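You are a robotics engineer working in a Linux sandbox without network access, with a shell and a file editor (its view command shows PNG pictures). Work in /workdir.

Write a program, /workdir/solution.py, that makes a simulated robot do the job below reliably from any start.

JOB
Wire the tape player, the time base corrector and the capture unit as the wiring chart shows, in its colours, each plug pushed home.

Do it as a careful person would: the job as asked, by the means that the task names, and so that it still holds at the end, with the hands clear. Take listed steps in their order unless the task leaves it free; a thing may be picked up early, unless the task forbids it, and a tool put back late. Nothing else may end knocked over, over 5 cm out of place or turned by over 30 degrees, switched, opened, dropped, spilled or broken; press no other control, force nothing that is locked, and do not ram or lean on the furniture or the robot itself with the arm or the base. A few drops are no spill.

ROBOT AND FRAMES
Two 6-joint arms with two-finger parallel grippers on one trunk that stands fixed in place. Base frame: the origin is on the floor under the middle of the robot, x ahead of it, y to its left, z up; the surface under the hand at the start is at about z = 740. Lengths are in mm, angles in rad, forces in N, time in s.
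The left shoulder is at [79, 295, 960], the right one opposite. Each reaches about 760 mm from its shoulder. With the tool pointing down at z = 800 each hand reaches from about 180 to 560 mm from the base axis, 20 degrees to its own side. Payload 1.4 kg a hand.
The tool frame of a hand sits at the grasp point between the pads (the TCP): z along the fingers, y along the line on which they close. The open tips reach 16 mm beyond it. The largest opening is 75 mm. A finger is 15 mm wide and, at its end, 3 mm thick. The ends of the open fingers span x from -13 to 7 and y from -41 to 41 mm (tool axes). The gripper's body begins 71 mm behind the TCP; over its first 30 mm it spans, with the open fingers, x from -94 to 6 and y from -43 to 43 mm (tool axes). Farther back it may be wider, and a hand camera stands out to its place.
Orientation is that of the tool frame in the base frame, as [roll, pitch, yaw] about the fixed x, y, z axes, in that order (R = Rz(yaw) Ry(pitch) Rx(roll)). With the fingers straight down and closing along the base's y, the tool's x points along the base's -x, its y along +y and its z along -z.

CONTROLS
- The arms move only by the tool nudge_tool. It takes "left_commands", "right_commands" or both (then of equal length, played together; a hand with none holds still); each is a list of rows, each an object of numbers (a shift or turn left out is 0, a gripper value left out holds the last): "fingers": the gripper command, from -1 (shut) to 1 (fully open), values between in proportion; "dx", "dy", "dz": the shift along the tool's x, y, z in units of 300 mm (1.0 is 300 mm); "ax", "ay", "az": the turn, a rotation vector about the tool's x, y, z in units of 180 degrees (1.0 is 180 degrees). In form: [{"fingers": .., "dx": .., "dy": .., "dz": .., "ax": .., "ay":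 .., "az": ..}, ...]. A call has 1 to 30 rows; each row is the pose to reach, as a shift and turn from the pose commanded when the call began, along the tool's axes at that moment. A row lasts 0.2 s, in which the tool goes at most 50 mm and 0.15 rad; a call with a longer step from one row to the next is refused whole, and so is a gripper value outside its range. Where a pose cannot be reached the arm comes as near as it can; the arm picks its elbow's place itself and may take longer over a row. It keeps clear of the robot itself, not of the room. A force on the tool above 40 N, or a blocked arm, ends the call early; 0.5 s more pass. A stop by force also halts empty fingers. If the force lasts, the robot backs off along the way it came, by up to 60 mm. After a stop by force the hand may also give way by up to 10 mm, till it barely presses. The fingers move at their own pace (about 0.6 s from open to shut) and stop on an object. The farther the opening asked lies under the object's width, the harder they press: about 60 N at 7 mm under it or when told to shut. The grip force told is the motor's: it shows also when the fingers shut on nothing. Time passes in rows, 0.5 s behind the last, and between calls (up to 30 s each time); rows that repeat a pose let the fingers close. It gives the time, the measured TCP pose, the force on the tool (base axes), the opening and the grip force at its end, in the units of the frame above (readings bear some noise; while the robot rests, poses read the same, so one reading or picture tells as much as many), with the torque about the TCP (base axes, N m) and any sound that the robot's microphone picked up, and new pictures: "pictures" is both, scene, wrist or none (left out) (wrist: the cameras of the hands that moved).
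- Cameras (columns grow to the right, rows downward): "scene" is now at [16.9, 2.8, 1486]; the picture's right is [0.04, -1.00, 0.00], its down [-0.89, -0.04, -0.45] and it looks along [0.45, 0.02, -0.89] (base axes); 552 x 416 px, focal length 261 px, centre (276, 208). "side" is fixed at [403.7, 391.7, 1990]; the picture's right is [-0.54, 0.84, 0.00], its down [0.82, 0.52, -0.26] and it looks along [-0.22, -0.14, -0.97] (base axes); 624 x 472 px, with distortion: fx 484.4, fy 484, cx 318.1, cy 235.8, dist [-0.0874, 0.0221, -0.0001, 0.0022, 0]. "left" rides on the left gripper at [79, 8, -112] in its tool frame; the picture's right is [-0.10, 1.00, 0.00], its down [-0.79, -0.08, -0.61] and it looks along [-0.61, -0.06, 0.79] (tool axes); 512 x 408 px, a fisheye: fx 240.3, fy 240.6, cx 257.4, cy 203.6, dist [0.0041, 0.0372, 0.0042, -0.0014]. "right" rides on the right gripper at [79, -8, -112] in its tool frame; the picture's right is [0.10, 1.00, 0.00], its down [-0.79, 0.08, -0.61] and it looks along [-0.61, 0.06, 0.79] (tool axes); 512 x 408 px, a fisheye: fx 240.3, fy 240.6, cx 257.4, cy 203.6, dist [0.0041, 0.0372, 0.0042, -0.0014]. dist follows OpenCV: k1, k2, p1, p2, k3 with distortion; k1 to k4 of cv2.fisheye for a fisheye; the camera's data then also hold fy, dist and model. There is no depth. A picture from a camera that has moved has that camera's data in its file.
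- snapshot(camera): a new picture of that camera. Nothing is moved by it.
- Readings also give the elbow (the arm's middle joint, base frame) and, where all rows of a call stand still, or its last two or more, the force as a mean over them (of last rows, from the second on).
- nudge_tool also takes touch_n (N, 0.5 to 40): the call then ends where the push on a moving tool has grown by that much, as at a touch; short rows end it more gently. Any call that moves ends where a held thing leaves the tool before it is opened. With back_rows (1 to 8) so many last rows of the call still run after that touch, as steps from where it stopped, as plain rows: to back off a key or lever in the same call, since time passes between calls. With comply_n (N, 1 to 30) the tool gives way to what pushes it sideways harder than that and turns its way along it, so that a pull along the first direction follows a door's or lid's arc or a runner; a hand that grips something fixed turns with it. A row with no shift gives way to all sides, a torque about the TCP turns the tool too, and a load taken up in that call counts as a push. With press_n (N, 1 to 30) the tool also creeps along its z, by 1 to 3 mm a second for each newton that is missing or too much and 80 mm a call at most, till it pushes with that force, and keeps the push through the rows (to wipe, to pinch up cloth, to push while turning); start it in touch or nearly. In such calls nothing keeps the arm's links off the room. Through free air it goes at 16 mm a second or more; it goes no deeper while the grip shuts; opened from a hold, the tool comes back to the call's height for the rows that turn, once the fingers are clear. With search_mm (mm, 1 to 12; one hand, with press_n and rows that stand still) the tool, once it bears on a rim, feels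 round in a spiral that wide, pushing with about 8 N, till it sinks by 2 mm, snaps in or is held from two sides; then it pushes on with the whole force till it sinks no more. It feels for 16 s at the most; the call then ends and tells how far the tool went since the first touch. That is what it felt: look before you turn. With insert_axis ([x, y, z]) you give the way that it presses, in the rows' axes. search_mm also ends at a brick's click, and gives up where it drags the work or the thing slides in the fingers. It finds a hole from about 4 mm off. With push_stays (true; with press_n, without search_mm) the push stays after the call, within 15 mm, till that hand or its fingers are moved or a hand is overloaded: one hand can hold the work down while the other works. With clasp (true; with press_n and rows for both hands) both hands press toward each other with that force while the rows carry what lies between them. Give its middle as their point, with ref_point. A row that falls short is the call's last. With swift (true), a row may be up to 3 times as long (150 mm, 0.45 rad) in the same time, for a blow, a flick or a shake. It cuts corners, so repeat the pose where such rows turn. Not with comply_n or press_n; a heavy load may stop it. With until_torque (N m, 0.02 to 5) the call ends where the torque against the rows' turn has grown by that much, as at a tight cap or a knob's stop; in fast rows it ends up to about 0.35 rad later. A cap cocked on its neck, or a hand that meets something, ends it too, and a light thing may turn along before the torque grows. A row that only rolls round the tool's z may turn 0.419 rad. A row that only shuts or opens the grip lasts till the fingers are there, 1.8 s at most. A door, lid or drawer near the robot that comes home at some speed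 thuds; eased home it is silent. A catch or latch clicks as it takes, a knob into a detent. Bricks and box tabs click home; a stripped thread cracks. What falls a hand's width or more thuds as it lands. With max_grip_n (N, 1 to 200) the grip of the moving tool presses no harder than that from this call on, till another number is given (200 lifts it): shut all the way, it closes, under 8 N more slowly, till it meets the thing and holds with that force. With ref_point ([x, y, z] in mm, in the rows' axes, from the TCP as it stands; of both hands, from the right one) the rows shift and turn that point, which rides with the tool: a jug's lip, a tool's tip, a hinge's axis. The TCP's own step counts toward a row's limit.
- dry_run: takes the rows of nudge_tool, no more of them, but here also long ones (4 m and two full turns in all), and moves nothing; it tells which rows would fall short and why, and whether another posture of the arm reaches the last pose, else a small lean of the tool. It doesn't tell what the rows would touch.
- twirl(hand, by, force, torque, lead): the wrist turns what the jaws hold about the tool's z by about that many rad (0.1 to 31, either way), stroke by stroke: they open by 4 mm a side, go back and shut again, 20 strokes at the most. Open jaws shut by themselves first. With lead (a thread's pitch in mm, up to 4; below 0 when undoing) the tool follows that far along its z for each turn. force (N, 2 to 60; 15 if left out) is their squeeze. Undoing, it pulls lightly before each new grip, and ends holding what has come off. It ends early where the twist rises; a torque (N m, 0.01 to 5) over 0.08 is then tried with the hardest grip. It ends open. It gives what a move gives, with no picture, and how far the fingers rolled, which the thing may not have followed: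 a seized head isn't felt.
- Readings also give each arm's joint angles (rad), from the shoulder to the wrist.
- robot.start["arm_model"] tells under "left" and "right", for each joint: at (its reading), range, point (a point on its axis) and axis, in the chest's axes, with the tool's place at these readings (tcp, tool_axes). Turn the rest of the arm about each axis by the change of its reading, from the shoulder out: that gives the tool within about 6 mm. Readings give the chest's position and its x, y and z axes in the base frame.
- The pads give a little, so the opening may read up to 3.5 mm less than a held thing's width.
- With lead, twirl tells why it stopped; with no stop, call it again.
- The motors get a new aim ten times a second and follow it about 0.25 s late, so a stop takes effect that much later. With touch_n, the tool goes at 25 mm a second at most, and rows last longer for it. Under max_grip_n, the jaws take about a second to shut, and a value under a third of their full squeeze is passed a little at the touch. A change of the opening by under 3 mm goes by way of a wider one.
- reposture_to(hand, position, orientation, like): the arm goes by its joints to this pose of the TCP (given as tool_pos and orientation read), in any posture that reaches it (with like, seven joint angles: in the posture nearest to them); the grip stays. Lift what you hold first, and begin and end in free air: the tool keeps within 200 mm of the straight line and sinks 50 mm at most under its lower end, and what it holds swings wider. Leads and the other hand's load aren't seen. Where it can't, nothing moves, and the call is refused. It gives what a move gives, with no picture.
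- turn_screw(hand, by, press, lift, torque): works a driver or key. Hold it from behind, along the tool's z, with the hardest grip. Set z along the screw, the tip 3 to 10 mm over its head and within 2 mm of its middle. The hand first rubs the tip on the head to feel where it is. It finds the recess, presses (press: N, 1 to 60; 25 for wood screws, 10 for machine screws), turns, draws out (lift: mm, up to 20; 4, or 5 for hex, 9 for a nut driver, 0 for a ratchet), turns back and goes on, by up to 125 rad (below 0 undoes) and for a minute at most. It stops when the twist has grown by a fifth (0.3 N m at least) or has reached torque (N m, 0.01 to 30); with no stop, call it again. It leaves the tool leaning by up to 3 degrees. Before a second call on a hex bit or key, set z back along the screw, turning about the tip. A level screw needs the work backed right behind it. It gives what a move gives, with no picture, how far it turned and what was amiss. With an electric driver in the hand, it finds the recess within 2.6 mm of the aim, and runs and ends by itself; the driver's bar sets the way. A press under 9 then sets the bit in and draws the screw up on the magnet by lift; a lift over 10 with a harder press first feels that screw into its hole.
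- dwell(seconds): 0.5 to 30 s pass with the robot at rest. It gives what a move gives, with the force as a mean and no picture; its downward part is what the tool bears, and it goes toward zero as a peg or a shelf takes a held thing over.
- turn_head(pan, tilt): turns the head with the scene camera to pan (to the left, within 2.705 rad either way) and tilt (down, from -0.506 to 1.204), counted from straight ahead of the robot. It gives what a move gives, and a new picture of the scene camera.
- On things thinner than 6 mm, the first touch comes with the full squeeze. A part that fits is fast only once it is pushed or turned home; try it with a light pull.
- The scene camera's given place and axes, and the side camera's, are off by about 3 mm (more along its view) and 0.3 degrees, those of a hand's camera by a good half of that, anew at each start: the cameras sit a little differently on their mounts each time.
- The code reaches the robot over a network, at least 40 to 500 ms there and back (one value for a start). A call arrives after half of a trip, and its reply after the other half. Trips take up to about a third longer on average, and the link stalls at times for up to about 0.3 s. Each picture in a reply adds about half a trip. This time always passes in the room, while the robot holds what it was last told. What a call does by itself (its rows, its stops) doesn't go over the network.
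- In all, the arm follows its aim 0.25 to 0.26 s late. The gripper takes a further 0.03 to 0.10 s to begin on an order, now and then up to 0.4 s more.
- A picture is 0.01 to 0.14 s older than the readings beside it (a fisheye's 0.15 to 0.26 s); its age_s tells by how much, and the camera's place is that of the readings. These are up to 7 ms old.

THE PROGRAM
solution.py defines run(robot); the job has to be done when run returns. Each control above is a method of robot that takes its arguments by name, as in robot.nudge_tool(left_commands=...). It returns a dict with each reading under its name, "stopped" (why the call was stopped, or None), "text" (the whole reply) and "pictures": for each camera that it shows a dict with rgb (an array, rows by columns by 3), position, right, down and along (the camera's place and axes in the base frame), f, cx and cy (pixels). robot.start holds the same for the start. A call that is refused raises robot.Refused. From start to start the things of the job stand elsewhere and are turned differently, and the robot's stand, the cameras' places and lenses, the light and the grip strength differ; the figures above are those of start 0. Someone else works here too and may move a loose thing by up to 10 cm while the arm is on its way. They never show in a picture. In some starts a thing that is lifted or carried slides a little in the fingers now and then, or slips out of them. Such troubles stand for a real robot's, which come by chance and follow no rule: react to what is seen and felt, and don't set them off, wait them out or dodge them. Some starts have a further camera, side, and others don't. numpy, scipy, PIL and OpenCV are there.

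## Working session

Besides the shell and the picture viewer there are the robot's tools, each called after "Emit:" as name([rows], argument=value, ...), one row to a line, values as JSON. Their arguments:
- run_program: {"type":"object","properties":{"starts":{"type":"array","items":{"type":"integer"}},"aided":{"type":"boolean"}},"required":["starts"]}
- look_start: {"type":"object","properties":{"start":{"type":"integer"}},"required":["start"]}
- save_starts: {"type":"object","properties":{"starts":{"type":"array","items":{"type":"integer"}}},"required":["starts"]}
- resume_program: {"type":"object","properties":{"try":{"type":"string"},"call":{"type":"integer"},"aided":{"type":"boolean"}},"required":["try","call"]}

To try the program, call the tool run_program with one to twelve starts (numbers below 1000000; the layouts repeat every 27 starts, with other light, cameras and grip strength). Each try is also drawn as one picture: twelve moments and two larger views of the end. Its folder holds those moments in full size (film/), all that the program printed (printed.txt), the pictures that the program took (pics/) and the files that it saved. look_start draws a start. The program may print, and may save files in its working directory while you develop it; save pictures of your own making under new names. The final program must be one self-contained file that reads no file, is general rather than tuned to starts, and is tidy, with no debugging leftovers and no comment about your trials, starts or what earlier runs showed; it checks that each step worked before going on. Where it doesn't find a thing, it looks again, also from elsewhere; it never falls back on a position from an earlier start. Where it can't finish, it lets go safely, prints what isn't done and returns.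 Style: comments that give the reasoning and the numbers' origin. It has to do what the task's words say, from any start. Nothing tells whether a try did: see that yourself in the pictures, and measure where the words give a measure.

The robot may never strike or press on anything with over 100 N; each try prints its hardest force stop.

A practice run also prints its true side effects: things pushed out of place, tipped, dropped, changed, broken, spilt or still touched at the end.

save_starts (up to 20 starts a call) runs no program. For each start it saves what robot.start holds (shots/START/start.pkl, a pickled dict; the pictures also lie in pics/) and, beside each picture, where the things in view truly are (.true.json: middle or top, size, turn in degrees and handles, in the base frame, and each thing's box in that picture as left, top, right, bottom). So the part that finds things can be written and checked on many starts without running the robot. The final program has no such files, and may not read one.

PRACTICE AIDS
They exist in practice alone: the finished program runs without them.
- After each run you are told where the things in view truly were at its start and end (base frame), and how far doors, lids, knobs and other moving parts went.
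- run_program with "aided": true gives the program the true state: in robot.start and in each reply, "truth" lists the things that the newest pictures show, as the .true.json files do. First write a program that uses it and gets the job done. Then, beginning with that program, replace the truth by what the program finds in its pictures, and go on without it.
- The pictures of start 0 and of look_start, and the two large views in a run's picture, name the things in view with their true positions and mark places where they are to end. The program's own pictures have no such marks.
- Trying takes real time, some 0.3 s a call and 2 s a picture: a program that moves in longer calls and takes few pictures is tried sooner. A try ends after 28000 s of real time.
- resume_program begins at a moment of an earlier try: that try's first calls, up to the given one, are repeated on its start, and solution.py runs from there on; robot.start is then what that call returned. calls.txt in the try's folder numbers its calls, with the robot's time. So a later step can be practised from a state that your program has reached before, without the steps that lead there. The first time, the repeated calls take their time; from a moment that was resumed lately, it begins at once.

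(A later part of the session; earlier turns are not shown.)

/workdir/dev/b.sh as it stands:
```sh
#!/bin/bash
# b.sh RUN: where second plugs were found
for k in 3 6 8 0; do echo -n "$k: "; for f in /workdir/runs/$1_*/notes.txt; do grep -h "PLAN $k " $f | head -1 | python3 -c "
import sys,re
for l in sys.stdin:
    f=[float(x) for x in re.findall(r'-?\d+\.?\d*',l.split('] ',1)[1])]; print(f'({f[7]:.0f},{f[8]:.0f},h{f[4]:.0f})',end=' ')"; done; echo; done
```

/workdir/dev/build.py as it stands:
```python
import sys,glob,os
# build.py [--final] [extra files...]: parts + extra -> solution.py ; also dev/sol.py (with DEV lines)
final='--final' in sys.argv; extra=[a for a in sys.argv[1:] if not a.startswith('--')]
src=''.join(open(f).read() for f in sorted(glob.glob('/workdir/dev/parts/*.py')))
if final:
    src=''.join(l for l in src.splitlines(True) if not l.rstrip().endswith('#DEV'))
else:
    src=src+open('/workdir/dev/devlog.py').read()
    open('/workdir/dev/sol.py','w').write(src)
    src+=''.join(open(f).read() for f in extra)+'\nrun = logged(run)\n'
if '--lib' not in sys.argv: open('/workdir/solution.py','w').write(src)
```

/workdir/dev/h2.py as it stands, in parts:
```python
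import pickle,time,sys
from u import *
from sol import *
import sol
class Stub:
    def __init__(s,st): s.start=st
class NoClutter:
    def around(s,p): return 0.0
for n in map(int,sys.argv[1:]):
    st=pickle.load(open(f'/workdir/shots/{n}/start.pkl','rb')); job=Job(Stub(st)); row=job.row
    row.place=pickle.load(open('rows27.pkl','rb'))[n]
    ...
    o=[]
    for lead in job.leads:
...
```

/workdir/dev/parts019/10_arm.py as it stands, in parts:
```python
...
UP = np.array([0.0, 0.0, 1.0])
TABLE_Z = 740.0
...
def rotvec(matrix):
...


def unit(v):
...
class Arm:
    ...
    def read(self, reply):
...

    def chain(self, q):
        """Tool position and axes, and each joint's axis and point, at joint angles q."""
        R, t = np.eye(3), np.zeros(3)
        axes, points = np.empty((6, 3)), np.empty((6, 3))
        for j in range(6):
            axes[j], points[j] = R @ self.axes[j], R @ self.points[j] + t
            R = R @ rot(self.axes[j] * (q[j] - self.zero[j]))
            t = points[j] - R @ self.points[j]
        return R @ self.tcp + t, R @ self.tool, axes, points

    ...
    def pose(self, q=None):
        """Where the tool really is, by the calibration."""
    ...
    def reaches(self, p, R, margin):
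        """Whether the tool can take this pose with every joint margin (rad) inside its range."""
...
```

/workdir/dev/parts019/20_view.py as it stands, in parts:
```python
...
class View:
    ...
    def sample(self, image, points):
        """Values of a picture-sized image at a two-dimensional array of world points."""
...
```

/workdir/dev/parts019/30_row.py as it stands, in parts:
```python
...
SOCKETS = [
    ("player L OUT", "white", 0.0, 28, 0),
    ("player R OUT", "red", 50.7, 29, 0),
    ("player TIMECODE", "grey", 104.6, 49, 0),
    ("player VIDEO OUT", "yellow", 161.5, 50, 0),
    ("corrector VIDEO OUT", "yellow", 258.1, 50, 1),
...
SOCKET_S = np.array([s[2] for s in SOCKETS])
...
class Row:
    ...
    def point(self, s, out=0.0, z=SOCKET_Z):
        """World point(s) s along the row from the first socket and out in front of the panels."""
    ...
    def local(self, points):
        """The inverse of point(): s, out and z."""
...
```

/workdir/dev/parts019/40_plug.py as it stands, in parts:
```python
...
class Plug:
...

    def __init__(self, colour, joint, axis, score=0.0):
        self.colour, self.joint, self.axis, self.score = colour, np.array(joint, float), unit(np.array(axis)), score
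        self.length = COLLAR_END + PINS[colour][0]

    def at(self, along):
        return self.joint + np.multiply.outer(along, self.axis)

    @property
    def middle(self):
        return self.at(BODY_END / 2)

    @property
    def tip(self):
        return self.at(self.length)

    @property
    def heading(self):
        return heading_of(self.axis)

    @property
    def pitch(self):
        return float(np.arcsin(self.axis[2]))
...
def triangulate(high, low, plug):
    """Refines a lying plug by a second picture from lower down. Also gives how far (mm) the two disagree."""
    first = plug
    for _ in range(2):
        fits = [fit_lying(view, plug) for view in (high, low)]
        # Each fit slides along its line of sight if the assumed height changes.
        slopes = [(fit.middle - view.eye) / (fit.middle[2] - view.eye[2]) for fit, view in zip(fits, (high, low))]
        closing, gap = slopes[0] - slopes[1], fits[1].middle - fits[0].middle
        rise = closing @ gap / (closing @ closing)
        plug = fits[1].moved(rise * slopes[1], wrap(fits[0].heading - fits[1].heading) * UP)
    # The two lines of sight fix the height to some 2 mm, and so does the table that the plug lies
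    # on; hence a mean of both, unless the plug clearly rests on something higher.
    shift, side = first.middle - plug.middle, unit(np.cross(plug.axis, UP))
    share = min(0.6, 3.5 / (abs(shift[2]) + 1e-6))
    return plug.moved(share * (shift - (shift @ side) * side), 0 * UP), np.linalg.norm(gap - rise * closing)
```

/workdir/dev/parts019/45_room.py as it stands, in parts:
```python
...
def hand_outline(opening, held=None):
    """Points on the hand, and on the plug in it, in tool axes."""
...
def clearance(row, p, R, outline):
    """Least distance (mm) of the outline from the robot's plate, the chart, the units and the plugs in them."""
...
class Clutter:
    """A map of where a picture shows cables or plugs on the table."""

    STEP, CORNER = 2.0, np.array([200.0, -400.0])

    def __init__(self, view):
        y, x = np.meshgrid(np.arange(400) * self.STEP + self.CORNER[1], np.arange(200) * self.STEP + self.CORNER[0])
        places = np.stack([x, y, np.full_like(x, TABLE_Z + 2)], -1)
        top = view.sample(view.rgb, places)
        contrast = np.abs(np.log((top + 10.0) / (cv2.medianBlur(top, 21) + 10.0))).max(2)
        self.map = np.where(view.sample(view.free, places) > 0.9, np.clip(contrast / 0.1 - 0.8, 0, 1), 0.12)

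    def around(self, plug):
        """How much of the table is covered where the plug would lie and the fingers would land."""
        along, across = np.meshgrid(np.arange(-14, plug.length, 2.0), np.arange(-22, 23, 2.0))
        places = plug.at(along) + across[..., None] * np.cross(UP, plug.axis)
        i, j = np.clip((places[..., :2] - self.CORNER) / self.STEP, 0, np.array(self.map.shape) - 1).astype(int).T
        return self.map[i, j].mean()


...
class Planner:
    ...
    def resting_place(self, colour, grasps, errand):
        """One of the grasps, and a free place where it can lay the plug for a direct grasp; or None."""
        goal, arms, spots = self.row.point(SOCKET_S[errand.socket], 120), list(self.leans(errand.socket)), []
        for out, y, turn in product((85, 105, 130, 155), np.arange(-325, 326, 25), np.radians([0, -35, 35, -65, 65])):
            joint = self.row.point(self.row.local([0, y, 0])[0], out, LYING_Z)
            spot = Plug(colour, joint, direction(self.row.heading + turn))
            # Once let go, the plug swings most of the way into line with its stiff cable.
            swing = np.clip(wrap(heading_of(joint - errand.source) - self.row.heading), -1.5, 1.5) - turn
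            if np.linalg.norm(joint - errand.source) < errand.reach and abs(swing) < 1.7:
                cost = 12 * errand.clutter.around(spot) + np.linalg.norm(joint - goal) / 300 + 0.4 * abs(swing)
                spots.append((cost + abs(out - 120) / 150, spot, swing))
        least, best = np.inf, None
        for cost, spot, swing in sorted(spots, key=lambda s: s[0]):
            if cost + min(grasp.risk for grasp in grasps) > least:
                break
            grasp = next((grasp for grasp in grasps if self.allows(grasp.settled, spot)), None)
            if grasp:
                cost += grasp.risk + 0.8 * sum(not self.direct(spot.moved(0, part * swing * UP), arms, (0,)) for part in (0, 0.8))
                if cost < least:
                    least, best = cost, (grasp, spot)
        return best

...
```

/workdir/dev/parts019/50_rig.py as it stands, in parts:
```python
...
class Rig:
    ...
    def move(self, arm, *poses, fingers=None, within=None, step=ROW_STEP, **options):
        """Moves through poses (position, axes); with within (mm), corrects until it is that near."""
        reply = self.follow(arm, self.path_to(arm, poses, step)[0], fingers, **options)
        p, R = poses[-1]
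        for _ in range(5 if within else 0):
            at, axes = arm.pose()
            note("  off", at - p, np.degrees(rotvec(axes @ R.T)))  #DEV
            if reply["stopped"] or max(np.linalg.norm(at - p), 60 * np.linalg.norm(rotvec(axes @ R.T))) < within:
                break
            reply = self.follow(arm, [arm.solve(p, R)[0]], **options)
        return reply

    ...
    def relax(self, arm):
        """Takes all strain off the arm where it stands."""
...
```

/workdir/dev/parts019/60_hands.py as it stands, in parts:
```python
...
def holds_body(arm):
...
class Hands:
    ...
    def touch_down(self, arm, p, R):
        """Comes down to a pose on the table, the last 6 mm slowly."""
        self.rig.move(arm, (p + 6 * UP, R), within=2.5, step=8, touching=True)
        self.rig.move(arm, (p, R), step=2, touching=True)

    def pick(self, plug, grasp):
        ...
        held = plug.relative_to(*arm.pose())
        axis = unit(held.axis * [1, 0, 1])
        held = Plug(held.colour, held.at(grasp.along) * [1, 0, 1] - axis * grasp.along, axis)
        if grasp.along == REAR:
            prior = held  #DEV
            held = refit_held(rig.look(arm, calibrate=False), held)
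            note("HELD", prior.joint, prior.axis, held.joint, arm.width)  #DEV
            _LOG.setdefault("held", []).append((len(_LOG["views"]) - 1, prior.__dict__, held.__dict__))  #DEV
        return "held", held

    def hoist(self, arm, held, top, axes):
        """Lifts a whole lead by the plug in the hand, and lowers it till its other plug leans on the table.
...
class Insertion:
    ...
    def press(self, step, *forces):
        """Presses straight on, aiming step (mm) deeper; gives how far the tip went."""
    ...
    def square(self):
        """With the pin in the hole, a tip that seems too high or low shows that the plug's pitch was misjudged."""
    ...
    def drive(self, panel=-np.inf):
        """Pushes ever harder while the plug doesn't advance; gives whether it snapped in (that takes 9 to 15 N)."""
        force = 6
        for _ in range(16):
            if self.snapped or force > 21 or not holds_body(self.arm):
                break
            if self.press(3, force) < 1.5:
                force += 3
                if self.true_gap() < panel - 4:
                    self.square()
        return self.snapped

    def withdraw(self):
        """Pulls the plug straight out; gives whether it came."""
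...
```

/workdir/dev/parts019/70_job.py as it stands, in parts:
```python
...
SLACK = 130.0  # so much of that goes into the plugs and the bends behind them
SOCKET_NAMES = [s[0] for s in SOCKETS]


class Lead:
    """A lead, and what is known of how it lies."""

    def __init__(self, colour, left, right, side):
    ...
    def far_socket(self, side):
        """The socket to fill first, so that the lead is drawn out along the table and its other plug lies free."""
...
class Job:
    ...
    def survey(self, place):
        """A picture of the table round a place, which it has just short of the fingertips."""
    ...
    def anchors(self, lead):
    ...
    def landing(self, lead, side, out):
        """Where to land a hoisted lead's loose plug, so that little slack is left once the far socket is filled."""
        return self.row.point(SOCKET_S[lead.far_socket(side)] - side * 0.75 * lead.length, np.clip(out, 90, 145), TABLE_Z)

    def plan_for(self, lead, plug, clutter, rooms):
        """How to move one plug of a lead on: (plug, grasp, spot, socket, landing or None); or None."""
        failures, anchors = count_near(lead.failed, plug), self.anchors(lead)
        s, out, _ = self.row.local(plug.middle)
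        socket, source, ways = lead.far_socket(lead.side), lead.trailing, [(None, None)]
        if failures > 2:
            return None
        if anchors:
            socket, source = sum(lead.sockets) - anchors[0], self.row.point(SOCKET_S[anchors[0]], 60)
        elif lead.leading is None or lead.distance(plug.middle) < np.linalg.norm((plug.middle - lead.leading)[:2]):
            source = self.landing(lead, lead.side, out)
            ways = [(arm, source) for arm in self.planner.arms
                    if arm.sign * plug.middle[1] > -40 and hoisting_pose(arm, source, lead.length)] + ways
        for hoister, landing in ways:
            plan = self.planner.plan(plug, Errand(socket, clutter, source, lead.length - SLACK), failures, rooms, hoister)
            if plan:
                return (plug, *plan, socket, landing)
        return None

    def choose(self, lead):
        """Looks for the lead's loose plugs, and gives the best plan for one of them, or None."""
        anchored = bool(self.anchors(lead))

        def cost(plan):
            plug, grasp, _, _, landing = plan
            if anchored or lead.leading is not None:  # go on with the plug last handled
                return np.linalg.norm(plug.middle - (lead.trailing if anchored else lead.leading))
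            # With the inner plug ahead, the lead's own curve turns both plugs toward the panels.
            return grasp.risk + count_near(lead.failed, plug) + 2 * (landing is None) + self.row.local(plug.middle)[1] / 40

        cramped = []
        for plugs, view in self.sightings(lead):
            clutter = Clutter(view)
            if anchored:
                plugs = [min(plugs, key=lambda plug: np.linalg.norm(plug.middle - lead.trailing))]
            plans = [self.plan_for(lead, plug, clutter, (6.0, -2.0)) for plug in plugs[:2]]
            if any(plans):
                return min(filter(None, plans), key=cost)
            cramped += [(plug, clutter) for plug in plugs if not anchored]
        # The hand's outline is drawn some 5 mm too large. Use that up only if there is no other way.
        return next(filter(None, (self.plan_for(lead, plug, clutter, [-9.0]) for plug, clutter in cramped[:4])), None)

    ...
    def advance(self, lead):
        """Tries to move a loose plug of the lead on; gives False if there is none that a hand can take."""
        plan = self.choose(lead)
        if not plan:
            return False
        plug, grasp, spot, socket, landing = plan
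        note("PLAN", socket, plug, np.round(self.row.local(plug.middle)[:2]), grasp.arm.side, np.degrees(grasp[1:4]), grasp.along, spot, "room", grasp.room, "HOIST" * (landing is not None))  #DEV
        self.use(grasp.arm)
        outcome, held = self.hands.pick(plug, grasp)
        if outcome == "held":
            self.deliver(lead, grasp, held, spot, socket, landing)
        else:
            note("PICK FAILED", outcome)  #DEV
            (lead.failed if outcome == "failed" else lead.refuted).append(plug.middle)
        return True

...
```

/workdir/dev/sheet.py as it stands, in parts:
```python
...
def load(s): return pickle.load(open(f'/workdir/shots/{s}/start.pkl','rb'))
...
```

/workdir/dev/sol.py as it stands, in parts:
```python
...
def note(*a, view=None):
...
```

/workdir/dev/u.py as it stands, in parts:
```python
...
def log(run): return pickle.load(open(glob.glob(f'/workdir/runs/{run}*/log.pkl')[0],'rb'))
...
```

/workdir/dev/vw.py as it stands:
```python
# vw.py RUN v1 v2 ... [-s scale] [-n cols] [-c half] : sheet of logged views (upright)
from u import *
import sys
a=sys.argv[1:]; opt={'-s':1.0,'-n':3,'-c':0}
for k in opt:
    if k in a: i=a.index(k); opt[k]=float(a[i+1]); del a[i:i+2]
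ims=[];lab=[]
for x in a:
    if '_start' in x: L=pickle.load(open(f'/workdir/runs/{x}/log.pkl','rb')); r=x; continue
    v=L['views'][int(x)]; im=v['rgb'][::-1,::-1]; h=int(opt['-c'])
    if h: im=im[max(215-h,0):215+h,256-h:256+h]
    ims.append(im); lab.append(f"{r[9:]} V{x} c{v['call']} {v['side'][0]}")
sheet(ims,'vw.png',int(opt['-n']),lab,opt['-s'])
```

```bash
cd /workdir/dev; for n in 41 44 32 35; do ./t.sh 019_start$n; done; python vw.py 019_start44 53 54 019_start41 52 53 018_start7 52 53
```

```text
019_start41  |5y^ ok |3y ok |4y^ ok |6y ok |1r^ ok |8r ok
[250] 7w s11,172 h114 q0.95 L^ (-25,15,0)@12>381,197,h34 |7w ok
[321] 0w s-3,232 h65 q0.97 R x-32 partly PUSHED 0 5.68 home
019_start44  |5y^ ok |3y ok |4y^ ok |6y ok
[164] 1r s636,-18 h-56 q0.91 R^ (0,15,0)@12>328,49,h65 |1r ok |8r ok
[276] 7w s3,176 h108 q0.92 L^ (-25,-8,0)@12>304,149,h-65
[304] 7w s23,129 h-36 q0.92 R (205,-8,0)@12>348,-326,h-65 gone
[320] 7w s24,128 h-36 q0.92 R (205,-8,0)@12>348,-326,h-65 gone
[335] 7w s-85,158 h-50 q0.88 L^ (20,-8,10)@12>278,100,h-65 gone
[346] 7w s-84,157 h-50 q0.89 L^ (0,-8,10)@12>278,100,h-65
[376] 7w s79,164 h-60 q0.89 R (0,-8,0)@12>278,-325,h-65 |7w ok |0w ok
019_start32 
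[8] 5y s3,39 h61 q0.89 L^ (0,35,-10)@12>302,27,h-65
[39] 5y s294,121 h-60 q0.92 L x0 x0 home |3y ok
[140] 4y s509,171 h-126 q0.94 R^ (20,-8,-18)@22>326,-178,h64 |4y ok
[202] 6y s436,155 h-4 q0.88 R (0,-8,0)@12>327,-101,h-65 |6y ok
[263] 1r s613,-6 h-131 q0.90 R^ (25,15,0)@12>328,124,h35 w0 failed
[290] 1r s584,26 h-122 q0.89 R^ (12,-8,0)@12>302,-1,h-0
[327] 1r s308,109 h41 q0.83 L POP, POP@341 home
[368] 8r s596,-36 h10 q0.88 R (0,35,18)@-12>302,-226,h-65 w3 w1 failed
[385] 8r s597,-36 h11 q0.89 R (0,35,18)@-12>302,-226,h-65 w3 w1 failed
[402] 8r s599,-36 h11 q0.88 R (0,35,18)@12>302,-226,h-65
[426] 8r s551,140 h-91 q0.93 L x-3 x-3 x-20 partly PUSHED 8 9.91 home |7w^ ok |0w ok |6y^ ok |4y ok
019_start35 
[8] 5y s24,61 h101 q0.88 L^ (-25,15,0)@12>280,-124,h-65 |5y ok |3y ok |4y^ ok |6y ok
[181] 1r s608,36 h-122 q0.88 R^ (0,15,0)@12>328,76,h65
[215] 1r s81,103 h100 q0.94 R x-4 home |8r ok
[324] 7w s-42,208 h107 q0.93 L^ (-25,15,0)@12>349,-49,h-35 |7w ok
[397] 0w s-6,180 h61 q0.95 R x-3 SLIP@454 SLIP@454 lost |0w ok
```

View /workdir/dev/v/vw.png

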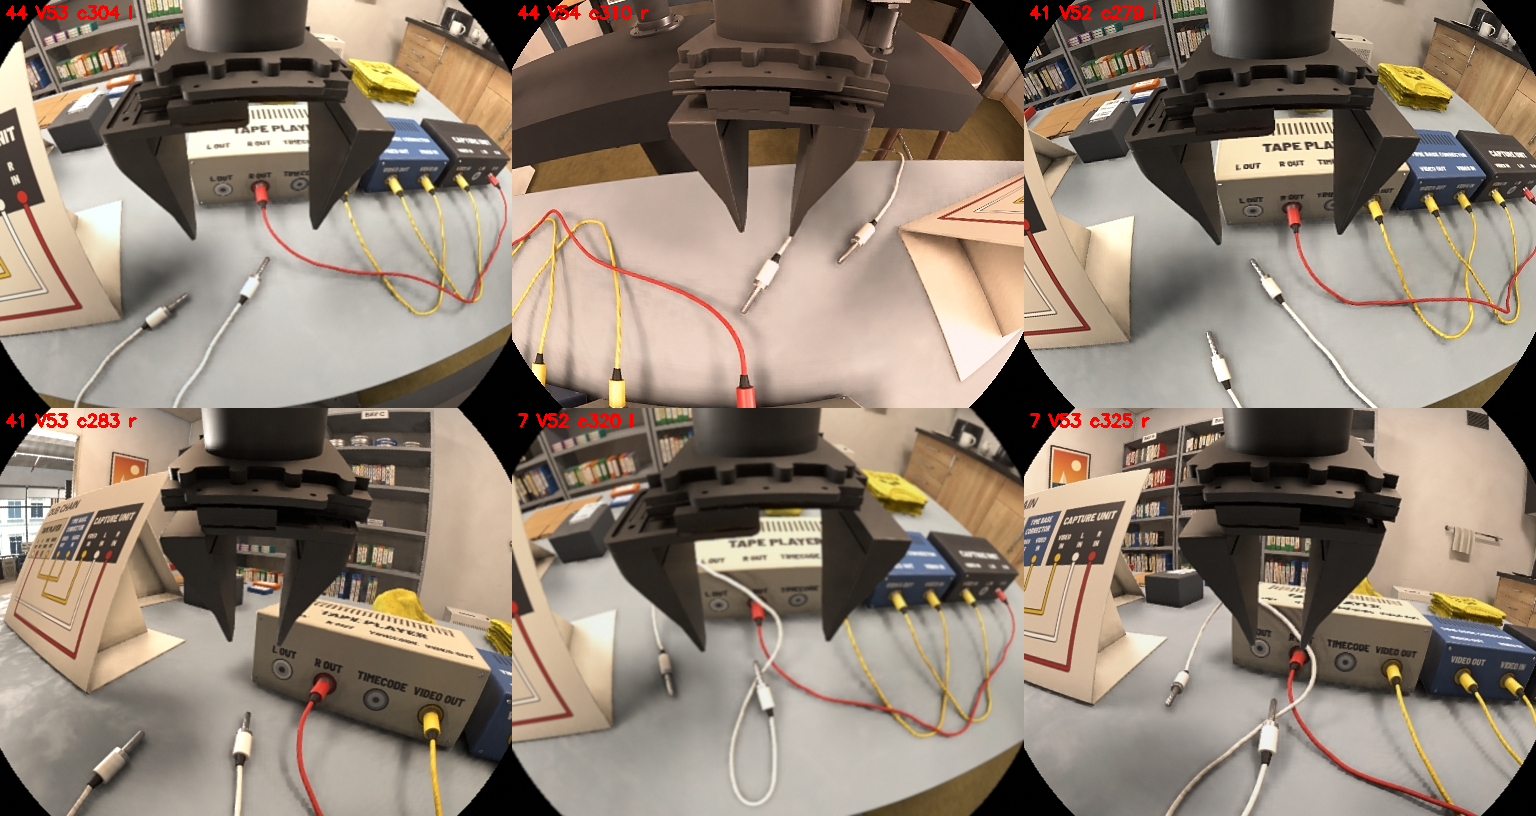

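```bash
cd /workdir/dev; for n in 28 38 42 43 45 46 48 52; do ./t.sh 019_start$n; done; grep -n "passed its" -B6 -A3 /workdir/runs/019_start43/notes.txt | cut -c1-220 | head -40
```

```text
019_start28 
[8] 5y s39,53 h112 q0.89 L^ (0,-8,0)@12>428,150,h-65 |5y ok |3y ok
[117] 4y s625,163 h-119 q0.93 R^ (0,15,0)@12>377,-77,h65 |4y ok |6y ok
[219] 1r s630,86 h-49 q0.86 R^ (0,35,0)@12>429,173,h65 |1r ok |8r ok
[336] 7w s146,49 h80 q0.86 L^ (0,15,-10)@44>378,-52,h-0 w6 w5 |7w ok |0w ok
019_start38  |5y^ ok |3y ok |4y^ ok |6y ok
[153] 1r s640,62 h-96 q0.89 R^ x-22 partly PUSHED 1 9.97 home |8r ok
[260] 7w s-54,172 h103 q0.95 L^ (-25,35,0)@12>399,-175,h-35
[296] 7w s413,72 h88 q0.83 R (0,15,0)@44>354,-325,h-65 gone |7w ok |0w ok
019_start42  |5y^ ok |3y ok |4y^ ok |6y ok
[158] 1r s559,69 h-124 q0.93 R^ (25,15,0)@12>330,147,h-0 |1r ok |8r ok
[267] 7w s-10,177 h94 q0.93 L^ (-12,35,0)@12>377,-128,h-0 |7w ok |0w ok
019_start43 
[8] 5y s-36,96 h71 q0.93 L^ x-6 home |3y ok |4y^ ok |6y ok
[187] 1r s458,62 h-20 q0.87 R^ (0,35,10)@12>431,151,h35 |1r ok |8r ok
[306] 7w s9,238 h-27 q0.94 L^ (-25,35,0)@12>431,-150,h-35 FORCE40@320 w17 failed
[327] 7w s10,236 h-34 q0.95 L^ (-25,35,0)@-12>431,-150,h-35 w21 failed
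[343] 7w s7,234 h-26 q0.96 L^ (0,35,0)@44>406,-150,h-35 w6 w5
[378] 7w s372,129 h-45 q0.89 R x-22 partly PUSHED 7 9.50 home |0w ok
019_start45  |5y^ ok |3y ok |4y^ ok |6y ok |1r^ ok |8r ok
[245] 7w s26,211 h92 q0.94 L^ (-25,15,0)@12>380,-79,h-1 |7w ok |0w ok
019_start46  |5y^ ok |3y ok |4y^ ok |6y ok
[159] 1r s439,92 h-62 q0.87 R^ (0,35,0)@12>430,152,h35 |1r ok |8r ok
[275] 7w s60,172 h100 q0.92 L^ (-25,15,0)@12>431,-23,h-35
[309] 7w s243,93 h-38 q0.86 R x-22 partly PUSHED 7 11.41 home |0w ok
019_start48  |5y^ ok |3y ok |4y^ ok |6y ok |1r^ ok |8r ok
[249] 7w s-58,183 h106 q0.95 L^ (-25,35,0)@12>404,-200,h-35 |7w ok |0w ok
019_start52  |5y^ ok |3y ok |4y^ ok |6y ok
[151] 1r s627,-18 h-64 q0.90 R^ (0,15,0)@12>279,127,h65 |1r ok |8r ok |7w^ ok |0w ok
574-[316 637s]   off [-7.39  1.27 -2.7 ] [0.27 1.84 0.21]
575-[317 638s] send left 5 slack [ 0.46  1.07 -1.37 -2.81  0.81 -0.94] F [-9.   3.5 15.5] w 27.30 None
576-[317 638s]   off [-7.39  1.16 -2.69] [0.27 1.84 0.21]
577-[318 640s] send left 5 slack [ 0.52  0.97 -1.48 -2.78  0.79 -0.97] F [-7.8  3.2 14.8] w 27.30 None
578-[319 642s] send left 9 slack [ 0.63  3.01 -1.1  -5.52  0.86 -0.82] F [-15.1   7.1  33.7] w 27.10 None
579-[319 642s] down [-6.38 -6.33 -1.35] [-15.1   7.1  33.7]
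580:[320 643s]    TEXT stopped in row 1 (left hand): the force on the tool passed its limit at 40 N (the readings are from after the stop); the commanded pose is now the measured one
581:[320 643s] send left 3 slack [0. 0. 0. 0. 0. 0.] F [-1.7  1.1 10.3] w 17.40 stopped in row 1 (left hand): the force on the tool passed its limit at 40 N (the readings are from after the stop); the commanded pose is n
582-[320 643s] grip 17.40
583-[321 643s] look left 0 tcp [290.31 215.92 756.74] V54
584-[322 645s] send left 2 slack [ 0.11 -0.03  0.04 -0.09  0.09  0.02] F [-2.3  1.3  6.4] w 17.40 None
```

```bash
cd /workdir/dev; ./b.sh 019; ./b.sh 018; grep -h "] down" /workdir/runs/019_*/notes.txt | python -c "
import sys,re,numpy as np
a=np.array([[float(x) for x in re.findall(r'-?\d+\.?\d*',l.split('down')[1])] for l in sys.stdin])
np.set_printoptions(suppress=True,precision=1)
print(len(a)); print(np.percentile(a,[0,5,25,50,75,95,100],axis=0)); print(a[np.argsort(-a[:,2])[:8]]); print(a[np.argsort(a[:,2])[:8]])"
```

```text
3: (145,121,h95) (41,97,h62) (133,100,h47) (100,109,h55) (80,106,h61) (66,149,h70) (99,124,h57) (127,119,h54) (110,111,h55) (113,118,h62) (117,115,h53) (146,138,h54) 
6: (519,162,h-69) (436,155,h-4) (566,78,h-58) (492,170,h-64) (543,70,h-66) (496,151,h-65) (563,148,h-71) (469,146,h-56) (532,102,h-79) (475,155,h-62) (586,143,h-79) (481,161,h-62) 
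8: (558,95,h-68) (596,-36,h10) (521,92,h-99) (579,50,h-59) (567,101,h-74) (561,106,h-42) (573,123,h-61) (550,102,h-81) (568,94,h-65) (547,94,h-54) (537,83,h-70) (541,106,h-67) 
0: (31,115,h58) (-16,138,h85) (-6,180,h61) (-19,128,h92) (-3,232,h65) (5,125,h68) (6,178,h64) (-48,155,h78) (7,147,h64) (114,188,h62) (-41,187,h73) (-13,155,h90) 
3: (92,124,h60) (117,125,h51) (121,137,h60) (101,118,h57) 
6: (535,123,h-68) (449,128,h-62) (484,142,h-58) (543,140,h-65) 
8: (548,106,h-82) (589,113,h-64) (574,95,h-126) (580,92,h-60) 
0: (-66,139,h85) (-34,51,h40) (-26,146,h81) (-41,83,h70) 
131
[[ -6.4  -6.3  -7.8 -15.1  -5.4   0.5]
 [ -2.3  -2.7  -3.1  -3.   -2.    0.8]
 [ -0.8  -1.   -1.8  -1.1  -0.7   1.4]
 [ -0.1   0.1  -1.1  -0.5   0.1   2.9]
 [  0.5   1.1  -0.3   0.1   0.6   4.9]
 [  1.9   2.5   1.4   0.9   2.    8.9]
 [  5.3  11.2   8.7   1.7   7.1  33.7]]
[[ 5.3 11.2  8.7 -4.6 -5.4 12.7]
 [ 4.5 -0.5  5.7 -0.5 -1.2  1.1]
 [ 0.1 -1.8  4.2 -1.  -0.8  6.2]
 [-1.6  0.2  1.9 -0.4  0.3  8.9]
 [-0.2 -3.5  1.8 -0.2 -0.2  1.9]
 [ 2.2 -2.5  1.5 -2.  -2.2  0.6]
 [-1.1 -0.8  1.4 -0.5 -1.2  4.2]
 [ 1.4 -2.3  1.3  0.5 -0.3  1.4]]
[[-3.7 -1.  -7.8  0.8 -0.3  1.9]
 [-0.2 -1.8 -3.8 -1.3 -0.3  3.1]
 [-1.9  0.4 -3.7  0.8  0.3  1. ]
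 [-0.4 -0.6 -3.4 -0.4  0.7  3.8]
 [-1.9 -3.8 -3.3 -0.6  2.3  6.3]
 [-2.4  0.7 -3.2 -1.3  0.8  2.5]
 [ 1.6 -0.1 -3.2 -1.3 -0.5  1.1]
 [ 3.   1.5 -3.  -2.4  1.4  3.7]]
```

```bash
cd /workdir/dev; awk -F'[][ ]' '$2>=304 && $2<=362' /workdir/runs/019_start44/notes.txt | grep "hover\|low\|look\|down\|PLAN" | cut -c1-230; grep -h "] low" /workdir/runs/01[89]_*/notes.txt | python -c "
import sys,re,numpy as np
a=np.array([[float(x) for x in re.findall(r'-?\d+\.?\d*',l.split('] low')[1])] for l in sys.stdin])
np.set_printoptions(suppress=True,precision=1)
print(len(a)); print(np.percentile(a,[0,2,5,25,50,75,95,98,100],axis=0)[:,[2,4,6]].T)"
```

```text
[304 704s] look left 0 tcp [298.44 135.79 900.34] V53
[304 704s] PLAN 7 <white [294.6 147.3 747. ] h-35.7 p0.0 s0.92> [ 23. 129.] right [205.  -8.   0.] 11.50 <white [ 347.7 -325.5  747. ] h-65.1 p0.0 s0.00> room 6.00 
[310 728s] look right 0 tcp [294.91 141.8  854.43] V54
[310 728s] hover <white [294.6 147.3 747. ] h-35.7 p0.0 s0.92> [<white [292.5 147.5 747. ] h-42.9 p0.0 s0.93>]
[313 733s] look right 0 tcp [299.64 141.18 780.81] V55
[313 733s] low <white [285.3 148.2 722.5] h-34.3 p0.0 s0.93> 0.06
[320 756s] look left 0 tcp [300.51 140.73 898.82] V56
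[320 756s] PLAN 7 <white [296.4 146.9 747. ] h-35.5 p0.0 s0.92> [ 24. 128.] right [205.  -8.   0.] 11.50 <white [ 347.7 -325.5  747. ] h-65.1 p0.0 s0.00> room 6.00 
[326 780s] look right 0 tcp [298.13 142.57 854.48] V57
[326 780s] hover <white [296.4 146.9 747. ] h-35.5 p0.0 s0.92> [<white [291.8 148.  747. ] h-42.9 p0.0 s0.92>]
[328 783s] look right 0 tcp [300.34 141.9  780.27] V58
[328 783s] low <white [288.  147.1 731.8] h-34.2 p-2.0 s0.92> 0.28
[335 806s] look left 0 tcp [301.21 140.78 901.82] V59
[335 806s] PLAN 7 <white [268.7 258.4 747. ] h-50.5 p0.0 s0.88> [-85. 158.] left [20. -8. 10.] 11.50 <white [278.3  99.6 747. ] h-65.1 p0.0 s0.00> room 6.00 HOIST
[338 819s] look left 0 tcp [273.12 247.36 854.19] V60
[338 819s] hover <white [268.7 258.4 747. ] h-50.5 p0.0 s0.88> [<white [268.1 259.7 747. ] h-45.7 p0.0 s0.94>, <white [290.  301.5 747. ] h140.0 p0.0 s0.69>, <white [278.  226.3 747. ] h-114.3 p0.0 s0.68>]
[342 825s] look left 0 tcp [276.13 245.34 783.69] V61
[342 825s] low <white [271.5 257.8 733.8] h-52.7 p4.0 s0.94> 0.36
[346 836s] look left 0 tcp [300.57 138.44 900.2 ] V62
[346 836s] PLAN 7 <white [268.7 257.4 747. ] h-50.2 p0.0 s0.89> [-84. 157.] left [ 0. -8. 10.] 11.50 <white [278.3  99.6 747. ] h-65.1 p0.0 s0.00> room 6.00 HOIST
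[349 850s] look left 0 tcp [275.39 243.11 854.67] V63
[349 850s] hover <white [268.7 257.4 747. ] h-50.2 p0.0 s0.89> [<white [268.8 259.3 747. ] h-45.7 p0.0 s0.94>, <white [274.3 287.3 747. ] h-112.9 p0.0 s0.70>]
[352 854s] look left 0 tcp [275.28 244.8  783.38] V64
[352 854s] low <white [267.8 258.6 748.8] h-53.0 p2.0 s0.94> 0.02
[355 861s] down [ 2.98  1.53 -2.99] [-2.4  1.4  3.7]
182
[[722.5 742.8 745.4 746.2 746.8 747.3 749.8 751.7 759.6]
 [-12.   -8.   -5.9   0.    0.    0.    4.   10.8  16. ]
 [  0.    0.    0.1   0.3   0.6   1.2   2.1   2.4   3. ]]
```

```bash
cd /workdir/runs; ls 019_start44; cat 019_start44/*.txt 2>/dev/null | grep -i "plug" | grep -v "^\[" | head -30 | cut -c1-250; ls 019_start44/film | head -30
```

```text
calls.txt
film
film.png
log.pkl
notes.txt
pics
printed.txt
solution.py
All four leads are plugged home.
00_0s.png
01_45s.png
02_87s.png
03_140s.png
04_195s.png
05_271s.png
06_386s.png
07_544s.png
08_714s.png
09_896s.png
10_1051s.png
11_1196s.png
```

```bash
cd /workdir/dev; python - <<'E'
import pickle,numpy as np
for r in ('018_start2','018_start23'):
    L=pickle.load(open(f'/workdir/runs/{r}/log.pkl','rb'))
    t=[c[2]['truth'] for c in L['calls'] if c[2].get('truth')]
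    last=t[-1]; last=last.get('things',last) if isinstance(last,dict) else last
    for x in last:
        if 'plug' in x['name']: print(x)
    del L
E
grep -h INSPECT /workdir/runs/019_*/notes.txt | awk '{print $4, $(NF-1)}' | python -c "
import sys,numpy as np
a=np.array([[float(x) for x in l.split()] for l in sys.stdin if 'None' not in l])
for k in range(9):
    print(k,np.round(np.sort(a[a[:,0]==k,1]),1))"
```

```text
{'name': 'white plug', 'centre': [480.0, 320.0, 776.0], 'size': [14.0, 14.0, 68.0], 'yaw': -134.0, 'tilt': 90, 'foot_top_z': [769.0, 783.0]}
{'name': 'white plug', 'centre': [481.0, -170.0, 776.0], 'size': [14.0, 14.0, 68.0], 'yaw': 89.0, 'tilt': 90, 'foot_top_z': [767.0, 785.0]}
{'name': 'red plug', 'centre': [481.0, -221.0, 776.0], 'size': [14.0, 14.0, 68.0], 'yaw': 87.0, 'tilt': 90, 'foot_top_z': [768.0, 784.0]}
{'name': 'red plug', 'centre': [481.0, 270.0, 776.0], 'size': [14.0, 14.0, 68.0], 'yaw': 89.0, 'tilt': 90, 'foot_top_z': [766.0, 786.0]}
{'name': 'yellow plug', 'centre': [471.0, 158.0, 776.0], 'size': [14.0, 14.0, 48.0], 'yaw': -89.0, 'tilt': 90, 'foot_top_z': [768.0, 784.0]}
{'name': 'yellow plug', 'centre': [471.0, -11.0, 776.0], 'size': [14.0, 14.0, 48.0], 'yaw': 86.0, 'tilt': 90, 'foot_top_z': [768.0, 784.0]}
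{'name': 'yellow plug', 'centre': [471.0, -107.0, 776.0], 'size': [14.0, 14.0, 48.0], 'yaw': 119.0, 'tilt': 91, 'foot_top_z': [768.0, 783.0]}
{'name': 'yellow plug', 'centre': [471.0, 61.0, 776.0], 'size': [14.0, 14.0, 48.0], 'yaw': -87.0, 'tilt': 90, 'foot_top_z': [769.0, 784.0]}
{'name': 'white plug', 'centre': [431.0, -220.0, 776.0], 'size': [14.0, 14.0, 68.0], 'yaw': 90.0, 'tilt': 90, 'foot_top_z': [766.0, 786.0]}
{'name': 'white plug', 'centre': [431.0, 270.0, 776.0], 'size': [14.0, 14.0, 68.0], 'yaw': 90.0, 'tilt': 90, 'foot_top_z': [768.0, 784.0]}
{'name': 'red plug', 'centre': [431.0, -271.0, 776.0], 'size': [14.0, 14.0, 68.0], 'yaw': -90.0, 'tilt': 90, 'foot_top_z': [766.0, 786.0]}
{'name': 'red plug', 'centre': [431.0, 220.0, 776.0], 'size': [14.0, 14.0, 68.0], 'yaw': 90.0, 'tilt': 90, 'foot_top_z': [767.0, 785.0]}
{'name': 'yellow plug', 'centre': [421.0, 108.0, 776.0], 'size': [14.0, 14.0, 48.0], 'yaw': 68.0, 'tilt': 91, 'foot_top_z': [768.0, 783.0]}
{'name': 'yellow plug', 'centre': [421.0, -61.0, 776.0], 'size': [14.0, 14.0, 48.0], 'yaw': -54.0, 'tilt': 91, 'foot_top_z': [768.0, 783.0]}
{'name': 'yellow plug', 'centre': [421.0, -157.0, 776.0], 'size': [14.0, 14.0, 48.0], 'yaw': -89.0, 'tilt': 90, 'foot_top_z': [768.0, 785.0]}
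{'name': 'yellow plug', 'centre': [421.0, 11.0, 776.0], 'size': [14.0, 14.0, 48.0], 'yaw': 93.0, 'tilt': 90, 'foot_top_z': [768.0, 783.0]}
0 [-2.1 -2.  -1.9 -1.9 -1.8 -1.7 -1.7 -1.6 -1.5 -1.4 -1.3 -1.2 -1.2 -0.8
  5.7]
1 [-2.1 -2.  -1.9 -1.8 -1.8 -1.8 -1.8 -1.8 -1.7 -1.7 -1.6 -1.5 -1.4 -1.2
 10. ]
2 []
3 [-1.8 -1.7 -1.6 -1.6 -1.5 -1.5 -1.4 -1.3 -1.2 -0.9 -0.9 -0.3 -0.2]
4 [-2.8 -2.  -2.  -2.  -1.7 -1.7 -1.6 -1.5 -1.4 -1.3 -1.   0.1]
5 [-1.7 -1.5 -1.4 -1.2 -1.1 -1.1 -1.  -0.9 -0.7 -0.5 -0.4 -0.3 -0.2]
6 [-2.1 -1.9 -1.7 -1.6 -1.6 -1.5 -1.4 -1.3 -1.2 -0.8 -0.4 -0.2]
7 [-1.5 -1.4 -1.4 -1.3 -1.3 -1.2 -1.2 -1.2 -1.1 -1.1 -1.1 -0.9 -0.8 -0.2
 -0.1  9.5 11.4]
8 [-1.8 -1.6 -1.6 -1.6 -1.6 -1.5 -1.5 -1.4 -1.4 -1.4 -1.3 -1.2 -1.2 -0.6
  9.9]
```

```bash
cd /workdir/dev; cat /workdir/runs/019_*/notes.txt | python -c "
import sys,re,numpy as np
last=None;a=[]
for l in sys.stdin:
    if '] send' in l: last=[float(x) for x in re.findall(r'-?\d+\.?\d*',l.split(' F ')[1].split('] w')[0])]
    elif ']   off' in l: a.append(last+[np.linalg.norm([float(x) for x in re.findall(r'-?\d+\.?\d*',l.split('off')[1])][:3])])
a=np.array(a);n=np.linalg.norm(a[:,:3],axis=1)
np.set_printoptions(suppress=True,precision=1)
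print(len(a),np.percentile(n,[50,90,95,99,99.5,100])); print(a[np.argsort(-n)[:14]])"; python vw.py 019_start43 52 53 54 -s 0.9
```

```text
870 [ 1.9  3.9  4.7 12.  16.9 18.3]
[[-9.   3.5 15.5  7.9]
 [-8.9  3.  15.6  8.1]
 [-6.6 -7.2 15.2 14.7]
 [-5.3  3.6 16.2  8.8]
 [-8.4  3.3 14.5  8.1]
 [-8.6  2.6 14.   8. ]
 [-3.3  3.6 13.2  5.6]
 [-2.7 -6.1 10.9 13.5]
 [-3.5 -6.5  9.8 13.4]
 [-4.1 -6.2  9.3 13.4]
 [-3.2 -6.   9.5 13.5]
 [ 0.3  0.1  6.7  6.6]
 [-2.   6.1 -0.3  4. ]
 [ 3.1 -4.5  2.6  6.4]]
```

View /workdir/dev/v/vw.png

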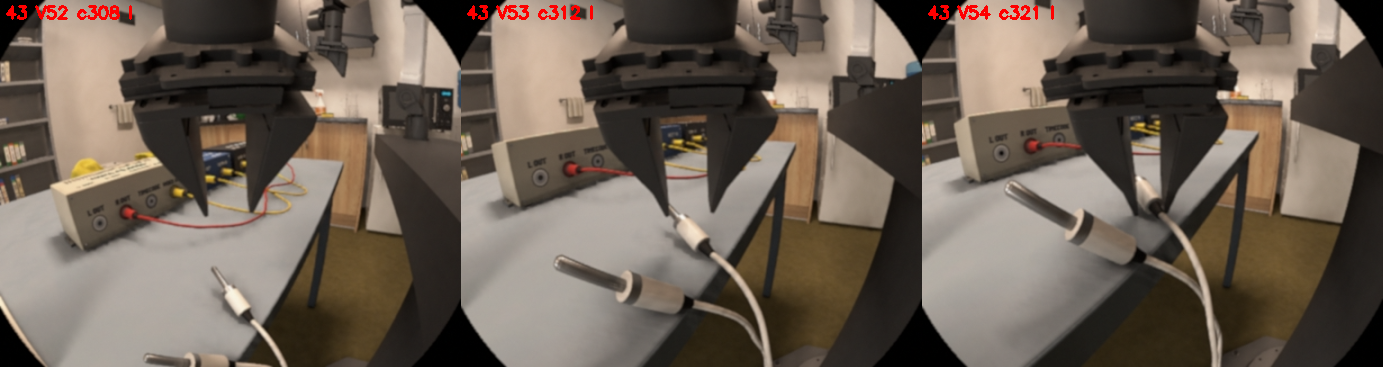

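```bash
cd /workdir/dev; python - <<'E'
import re
def sub(f,a,b,n=1):
    p='parts/'+f; s=open(p).read(); assert s.count(a)==n,(f,a,s.count(a)); open(p,'w').write(s.replace(a,b))
# blocked guard
sub('10_arm.py','''    def chain(self, q):
        """Tool position''','''    @property
    def bearing(self):
        """Whether the hand bears on something; in free air the force reads under 6 N."""
        return np.linalg.norm(self.force) > 9

    def chain(self, q):
        """Tool position''')
sub('50_rig.py','''            if reply["stopped"] or max(np.linalg.norm(at - p), 60 * np.linalg.norm(rotvec(axes @ R.T))) < within:
                break''','''            miss = max(np.linalg.norm(at - p), 60 * np.linalg.norm(rotvec(axes @ R.T)))
            if reply["stopped"] or arm.bearing or miss < within:
                break''')
sub('60_hands.py','''        self.rig.move(arm, (p, R), step=2, touching=True)
''','''        for depth in (0, 4, 8):  # a far-stretched arm may stick short of the table
            if not arm.bearing and (depth == 0 or arm.pose()[0][2] > p[2] + 5 and arm.force[2] < 5):
                self.rig.move(arm, (p - depth * UP, R), step=2, touching=True)
        if arm.bearing:
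            self.rig.relax(arm)
''')
# triangulation weights
sub('40_plug.py','''    # The two lines of sight fix the height to some 2 mm, and so does the table that the plug lies
    # on; hence a mean of both, unless the plug clearly rests on something higher.
    shift, side = first.middle - plug.middle, unit(np.cross(plug.axis, UP))
    share = min(0.6, 3.5 / (abs(shift[2]) + 1e-6))
''','''    # Each line of sight is good to some 1.5 mm, and the table gives the height to 1.7 mm; hence
    # a weighted mean of both, unless the plug clearly rests on something higher.
    shift, side = first.middle - plug.middle, unit(np.cross(plug.axis, UP))
    spread = 1.5 / np.linalg.norm(closing)
    share = min(spread ** 2 / (spread ** 2 + 1.7 ** 2), 1.75 * spread / (abs(shift[2]) + 1e-6))
''')
# lift off backward
sub('60_hands.py','''        return "held", held

''','''        self.lift_off(arm, held)
        return "held", held

    def lift_off(self, arm, held):
        """Lifts the plug backward, so that its pin slips from under any cable instead of hooking it."""
        p, R = arm.pose()
        for way in (45, 25):
            back = p + 28 * UP - way * (R @ held.axis) * [1, 1, 0]
            if clearance(self.row, back, R, hand_outline(14, held)) > 8 and arm.reaches(back, R, 0.03):
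                self.rig.move(arm, (p + 10 * UP, R), (back, R), step=10)
                break

''')
# firm push after the snap
sub('60_hands.py','''                    self.square()
        return self.snapped''','''                    self.square()
        if self.snapped and holds_body(self.arm):
            self.press(1, np.clip(force + 3, 15, 21))  # the catch takes a millimetre or two short of the stop
        return self.snapped''')
# clutter from several pictures
sub('45_room.py','''    """A map of where a picture shows cables or plugs on the table."""

    STEP, CORNER = 2.0, np.array([200.0, -400.0])

    def __init__(self, view):
        y, x = np.meshgrid(np.arange(400) * self.STEP + self.CORNER[1], np.arange(200) * self.STEP + self.CORNER[0])
        places = np.stack([x, y, np.full_like(x, TABLE_Z + 2)], -1)
        top = view.sample(view.rgb, places)
        contrast = np.abs(np.log((top + 10.0) / (cv2.medianBlur(top, 21) + 10.0))).max(2)
        self.map = np.where(view.sample(view.free, places) > 0.9, np.clip(contrast / 0.1 - 0.8, 0, 1), 0.12)
''','''    """A map of where pictures show cables or plugs on the table."""

    STEP, CORNER = 2.0, np.array([200.0, -400.0])

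    def __init__(self, view):
        y, x = np.meshgrid(np.arange(400) * self.STEP + self.CORNER[1], np.arange(200) * self.STEP + self.CORNER[0])
        self.places = np.stack([x, y, np.full_like(x, TABLE_Z + 2)], -1)
        self.map, self.seen_from = np.full_like(x, 0.12), np.full_like(x, np.inf)  # unseen counts as one cable's worth
        self.add(view)

    def add(self, view):
        """Takes over what this picture shows from nearer than those before."""
        top = view.sample(view.rgb, self.places)
        contrast = np.abs(np.log((top + 10.0) / (cv2.medianBlur(top, 21) + 10.0))).max(2)
        distance = np.linalg.norm(self.places - view.eye, axis=2)
        better = (view.sample(view.free, self.places) > 0.9) & (distance < self.seen_from)
        self.map[better], self.seen_from[better] = np.clip(contrast / 0.1 - 0.8, 0, 1)[better], distance[better]
''')
sub('45_room.py','''            if np.linalg.norm(joint - errand.source) < errand.reach and abs(swing) < 1.7:
                cost = 12 * errand.clutter.around(spot) + np.linalg.norm(joint - goal) / 300 + 0.4 * abs(swing)
                spots.append((cost + abs(out - 120) / 150, spot, swing))
''','''            span = np.linalg.norm(joint - errand.source)
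            if span < errand.reach and abs(swing) < 1.7:
                cost = 12 * errand.clutter.around(spot) + np.linalg.norm(joint - goal) / 300 + 0.4 * abs(swing)
                slack = max(0.55 * errand.reach - span, 0)  # it would form a loop that falls over the table's edge
                spots.append((cost + (abs(out - 120) + slack) / 150, spot, swing))
''')
# job
sub('70_job.py','''SOCKET_NAMES = [s[0] for s in SOCKETS]
''','''SOCKET_NAMES = [s[0] for s in SOCKETS]

# A plug's next move: its grasp, its socket, the spot where it is laid down on the way (None:
# it goes straight in), and where its lead's other plug is landed (None: the lead isn't hoisted).
Move = namedtuple("Move", "plug grasp spot socket landing")
''')
sub('70_job.py','''        return self.row.point(SOCKET_S[lead.far_socket(side)] - side * 0.75 * lead.length, np.clip(out, 90, 145), TABLE_Z)
''','''        out = np.clip(out, 90, 145) if lead.colour == "yellow" else 120  # the first leads keep to their own lanes
        return self.row.point(SOCKET_S[lead.far_socket(side)] - side * 0.75 * lead.length, out, TABLE_Z)
''')
sub('70_job.py','''"""How to move one plug of a lead on: (plug, grasp, spot, socket, landing or None); or None."""''','''"""The Move that takes this plug of a lead on, or None."""''')
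sub('70_job.py','return (plug, *plan, socket, landing)','return Move(plug, *plan, socket, landing)')
sub('70_job.py','''        """Looks for the lead's loose plugs, and gives the best plan for one of them, or None."""
        anchored = bool(self.anchors(lead))

        def cost(plan):
            plug, grasp, _, _, landing = plan
''','''        """Looks for the lead's loose plugs, and gives the best Move for one of them, or None."""
        anchored, rooms = bool(self.anchors(lead)), (6.0, -2.0)

        def cost(move):
            plug, grasp, _, _, landing = move
''')
sub('70_job.py','''            plans = [self.plan_for(lead, plug, clutter, (6.0, -2.0)) for plug in plugs[:2]]
            if any(plans):
                return min(filter(None, plans), key=cost)
''','''            moves = [self.plan_for(lead, plug, clutter, rooms) for plug in plugs[:2]]
            if any(moves):
                move = min(filter(None, moves), key=cost)
                s = self.row.local(move.plug.middle)[0]
                if move.spot and abs(SOCKET_S[move.socket] - s) > 200:  # a better spot may lie beyond this picture
                    clutter.add(self.survey(self.row.point(0.3 * s + 0.7 * SOCKET_S[move.socket], 130)))
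                    note("first spot", move.spot)  #DEV
                    move = self.plan_for(lead, move.plug, clutter, rooms) or move
                return move
''')
sub('70_job.py','''        plan = self.choose(lead)
        if not plan:
            return False
        plug, grasp, spot, socket, landing = plan
''','''        move = self.choose(lead)
        if not move:
            return False
        plug, grasp, spot, socket, landing = move
''')
E
grep -n "bearing" parts/*.py | head -20; python build.py && python -c "import sol" && timeout 500 python h2.py 14 17 0
```

```text
parts/10_arm.py:109:    def bearing(self):
parts/10_arm.py:158:        bearing = heading_of(p - self.base)
parts/10_arm.py:159:        twist = wrap(stance_of(R)[0] - bearing)
parts/10_arm.py:162:        seed = np.array([-self.sign * bearing, 0.5, 2.0, 0.7, 1.57, self.sign * np.clip(twist, -2, 2)])
parts/50_rig.py:94:            if reply["stopped"] or arm.bearing or miss < within:
parts/50_rig.py:109:            bearing = heading_of(at - arm.base)
parts/50_rig.py:110:            stance[0] = bearing + wrap(stance[0] - bearing)
parts/60_hands.py:70:            if not arm.bearing and (depth == 0 or arm.pose()[0][2] > p[2] + 5 and arm.force[2] < 5):
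parts/60_hands.py:72:        if arm.bearing:Traceback (most recent call last):
  File "/workdir/dev/h2.py", line 11, in <module>
    row.place=pickle.load(open('rows27.pkl','rb'))[n]
              ~~~~~~~~~~~~~~~~~~~~~~~~~~~~~~~~~~~~^^^
KeyError: 14
```

```bash
cd /workdir/dev; sed -i 's/def bearing(self)/def loaded(self)/; s/arm\.bearing/arm.loaded/g' parts/*.py; python build.py; python -c "
import pickle; print(sorted(pickle.load(open('rows27.pkl','rb'))))"; timeout 550 python h2.py 0 6
```

```text
[0, 1, 2, 3, 4, 5, 6, 7, 8, 9, 10, 11, 12, 13, 16, 17, 20, 22, 23, 24, 26]
0 [438.  45.] y94:lH r0.0>307,h-64(0s) y131:lH r0.0(0s) y93:rH r0.0(0s) y134:rH r0.0(0s) r110:rH r0.0>282,h66(1s) r152:rH r0.0>282,h66(1s) w175:lH r0.0(0s) w217:lH r0.0(0s)
6 [536.  47.] y51:lH r0.0(0s) y91:lH r0.0>293,h-65(0s) y136:rH r0.0(0s) y179:rH r0.0(0s) r87:rH r0.0>343,h-0(1s) r125:l- r0.7>143,h65(3s) w193:lH r0.0>493,h-65(0s) w235:lH r0.0>493,h-65(0s)
```

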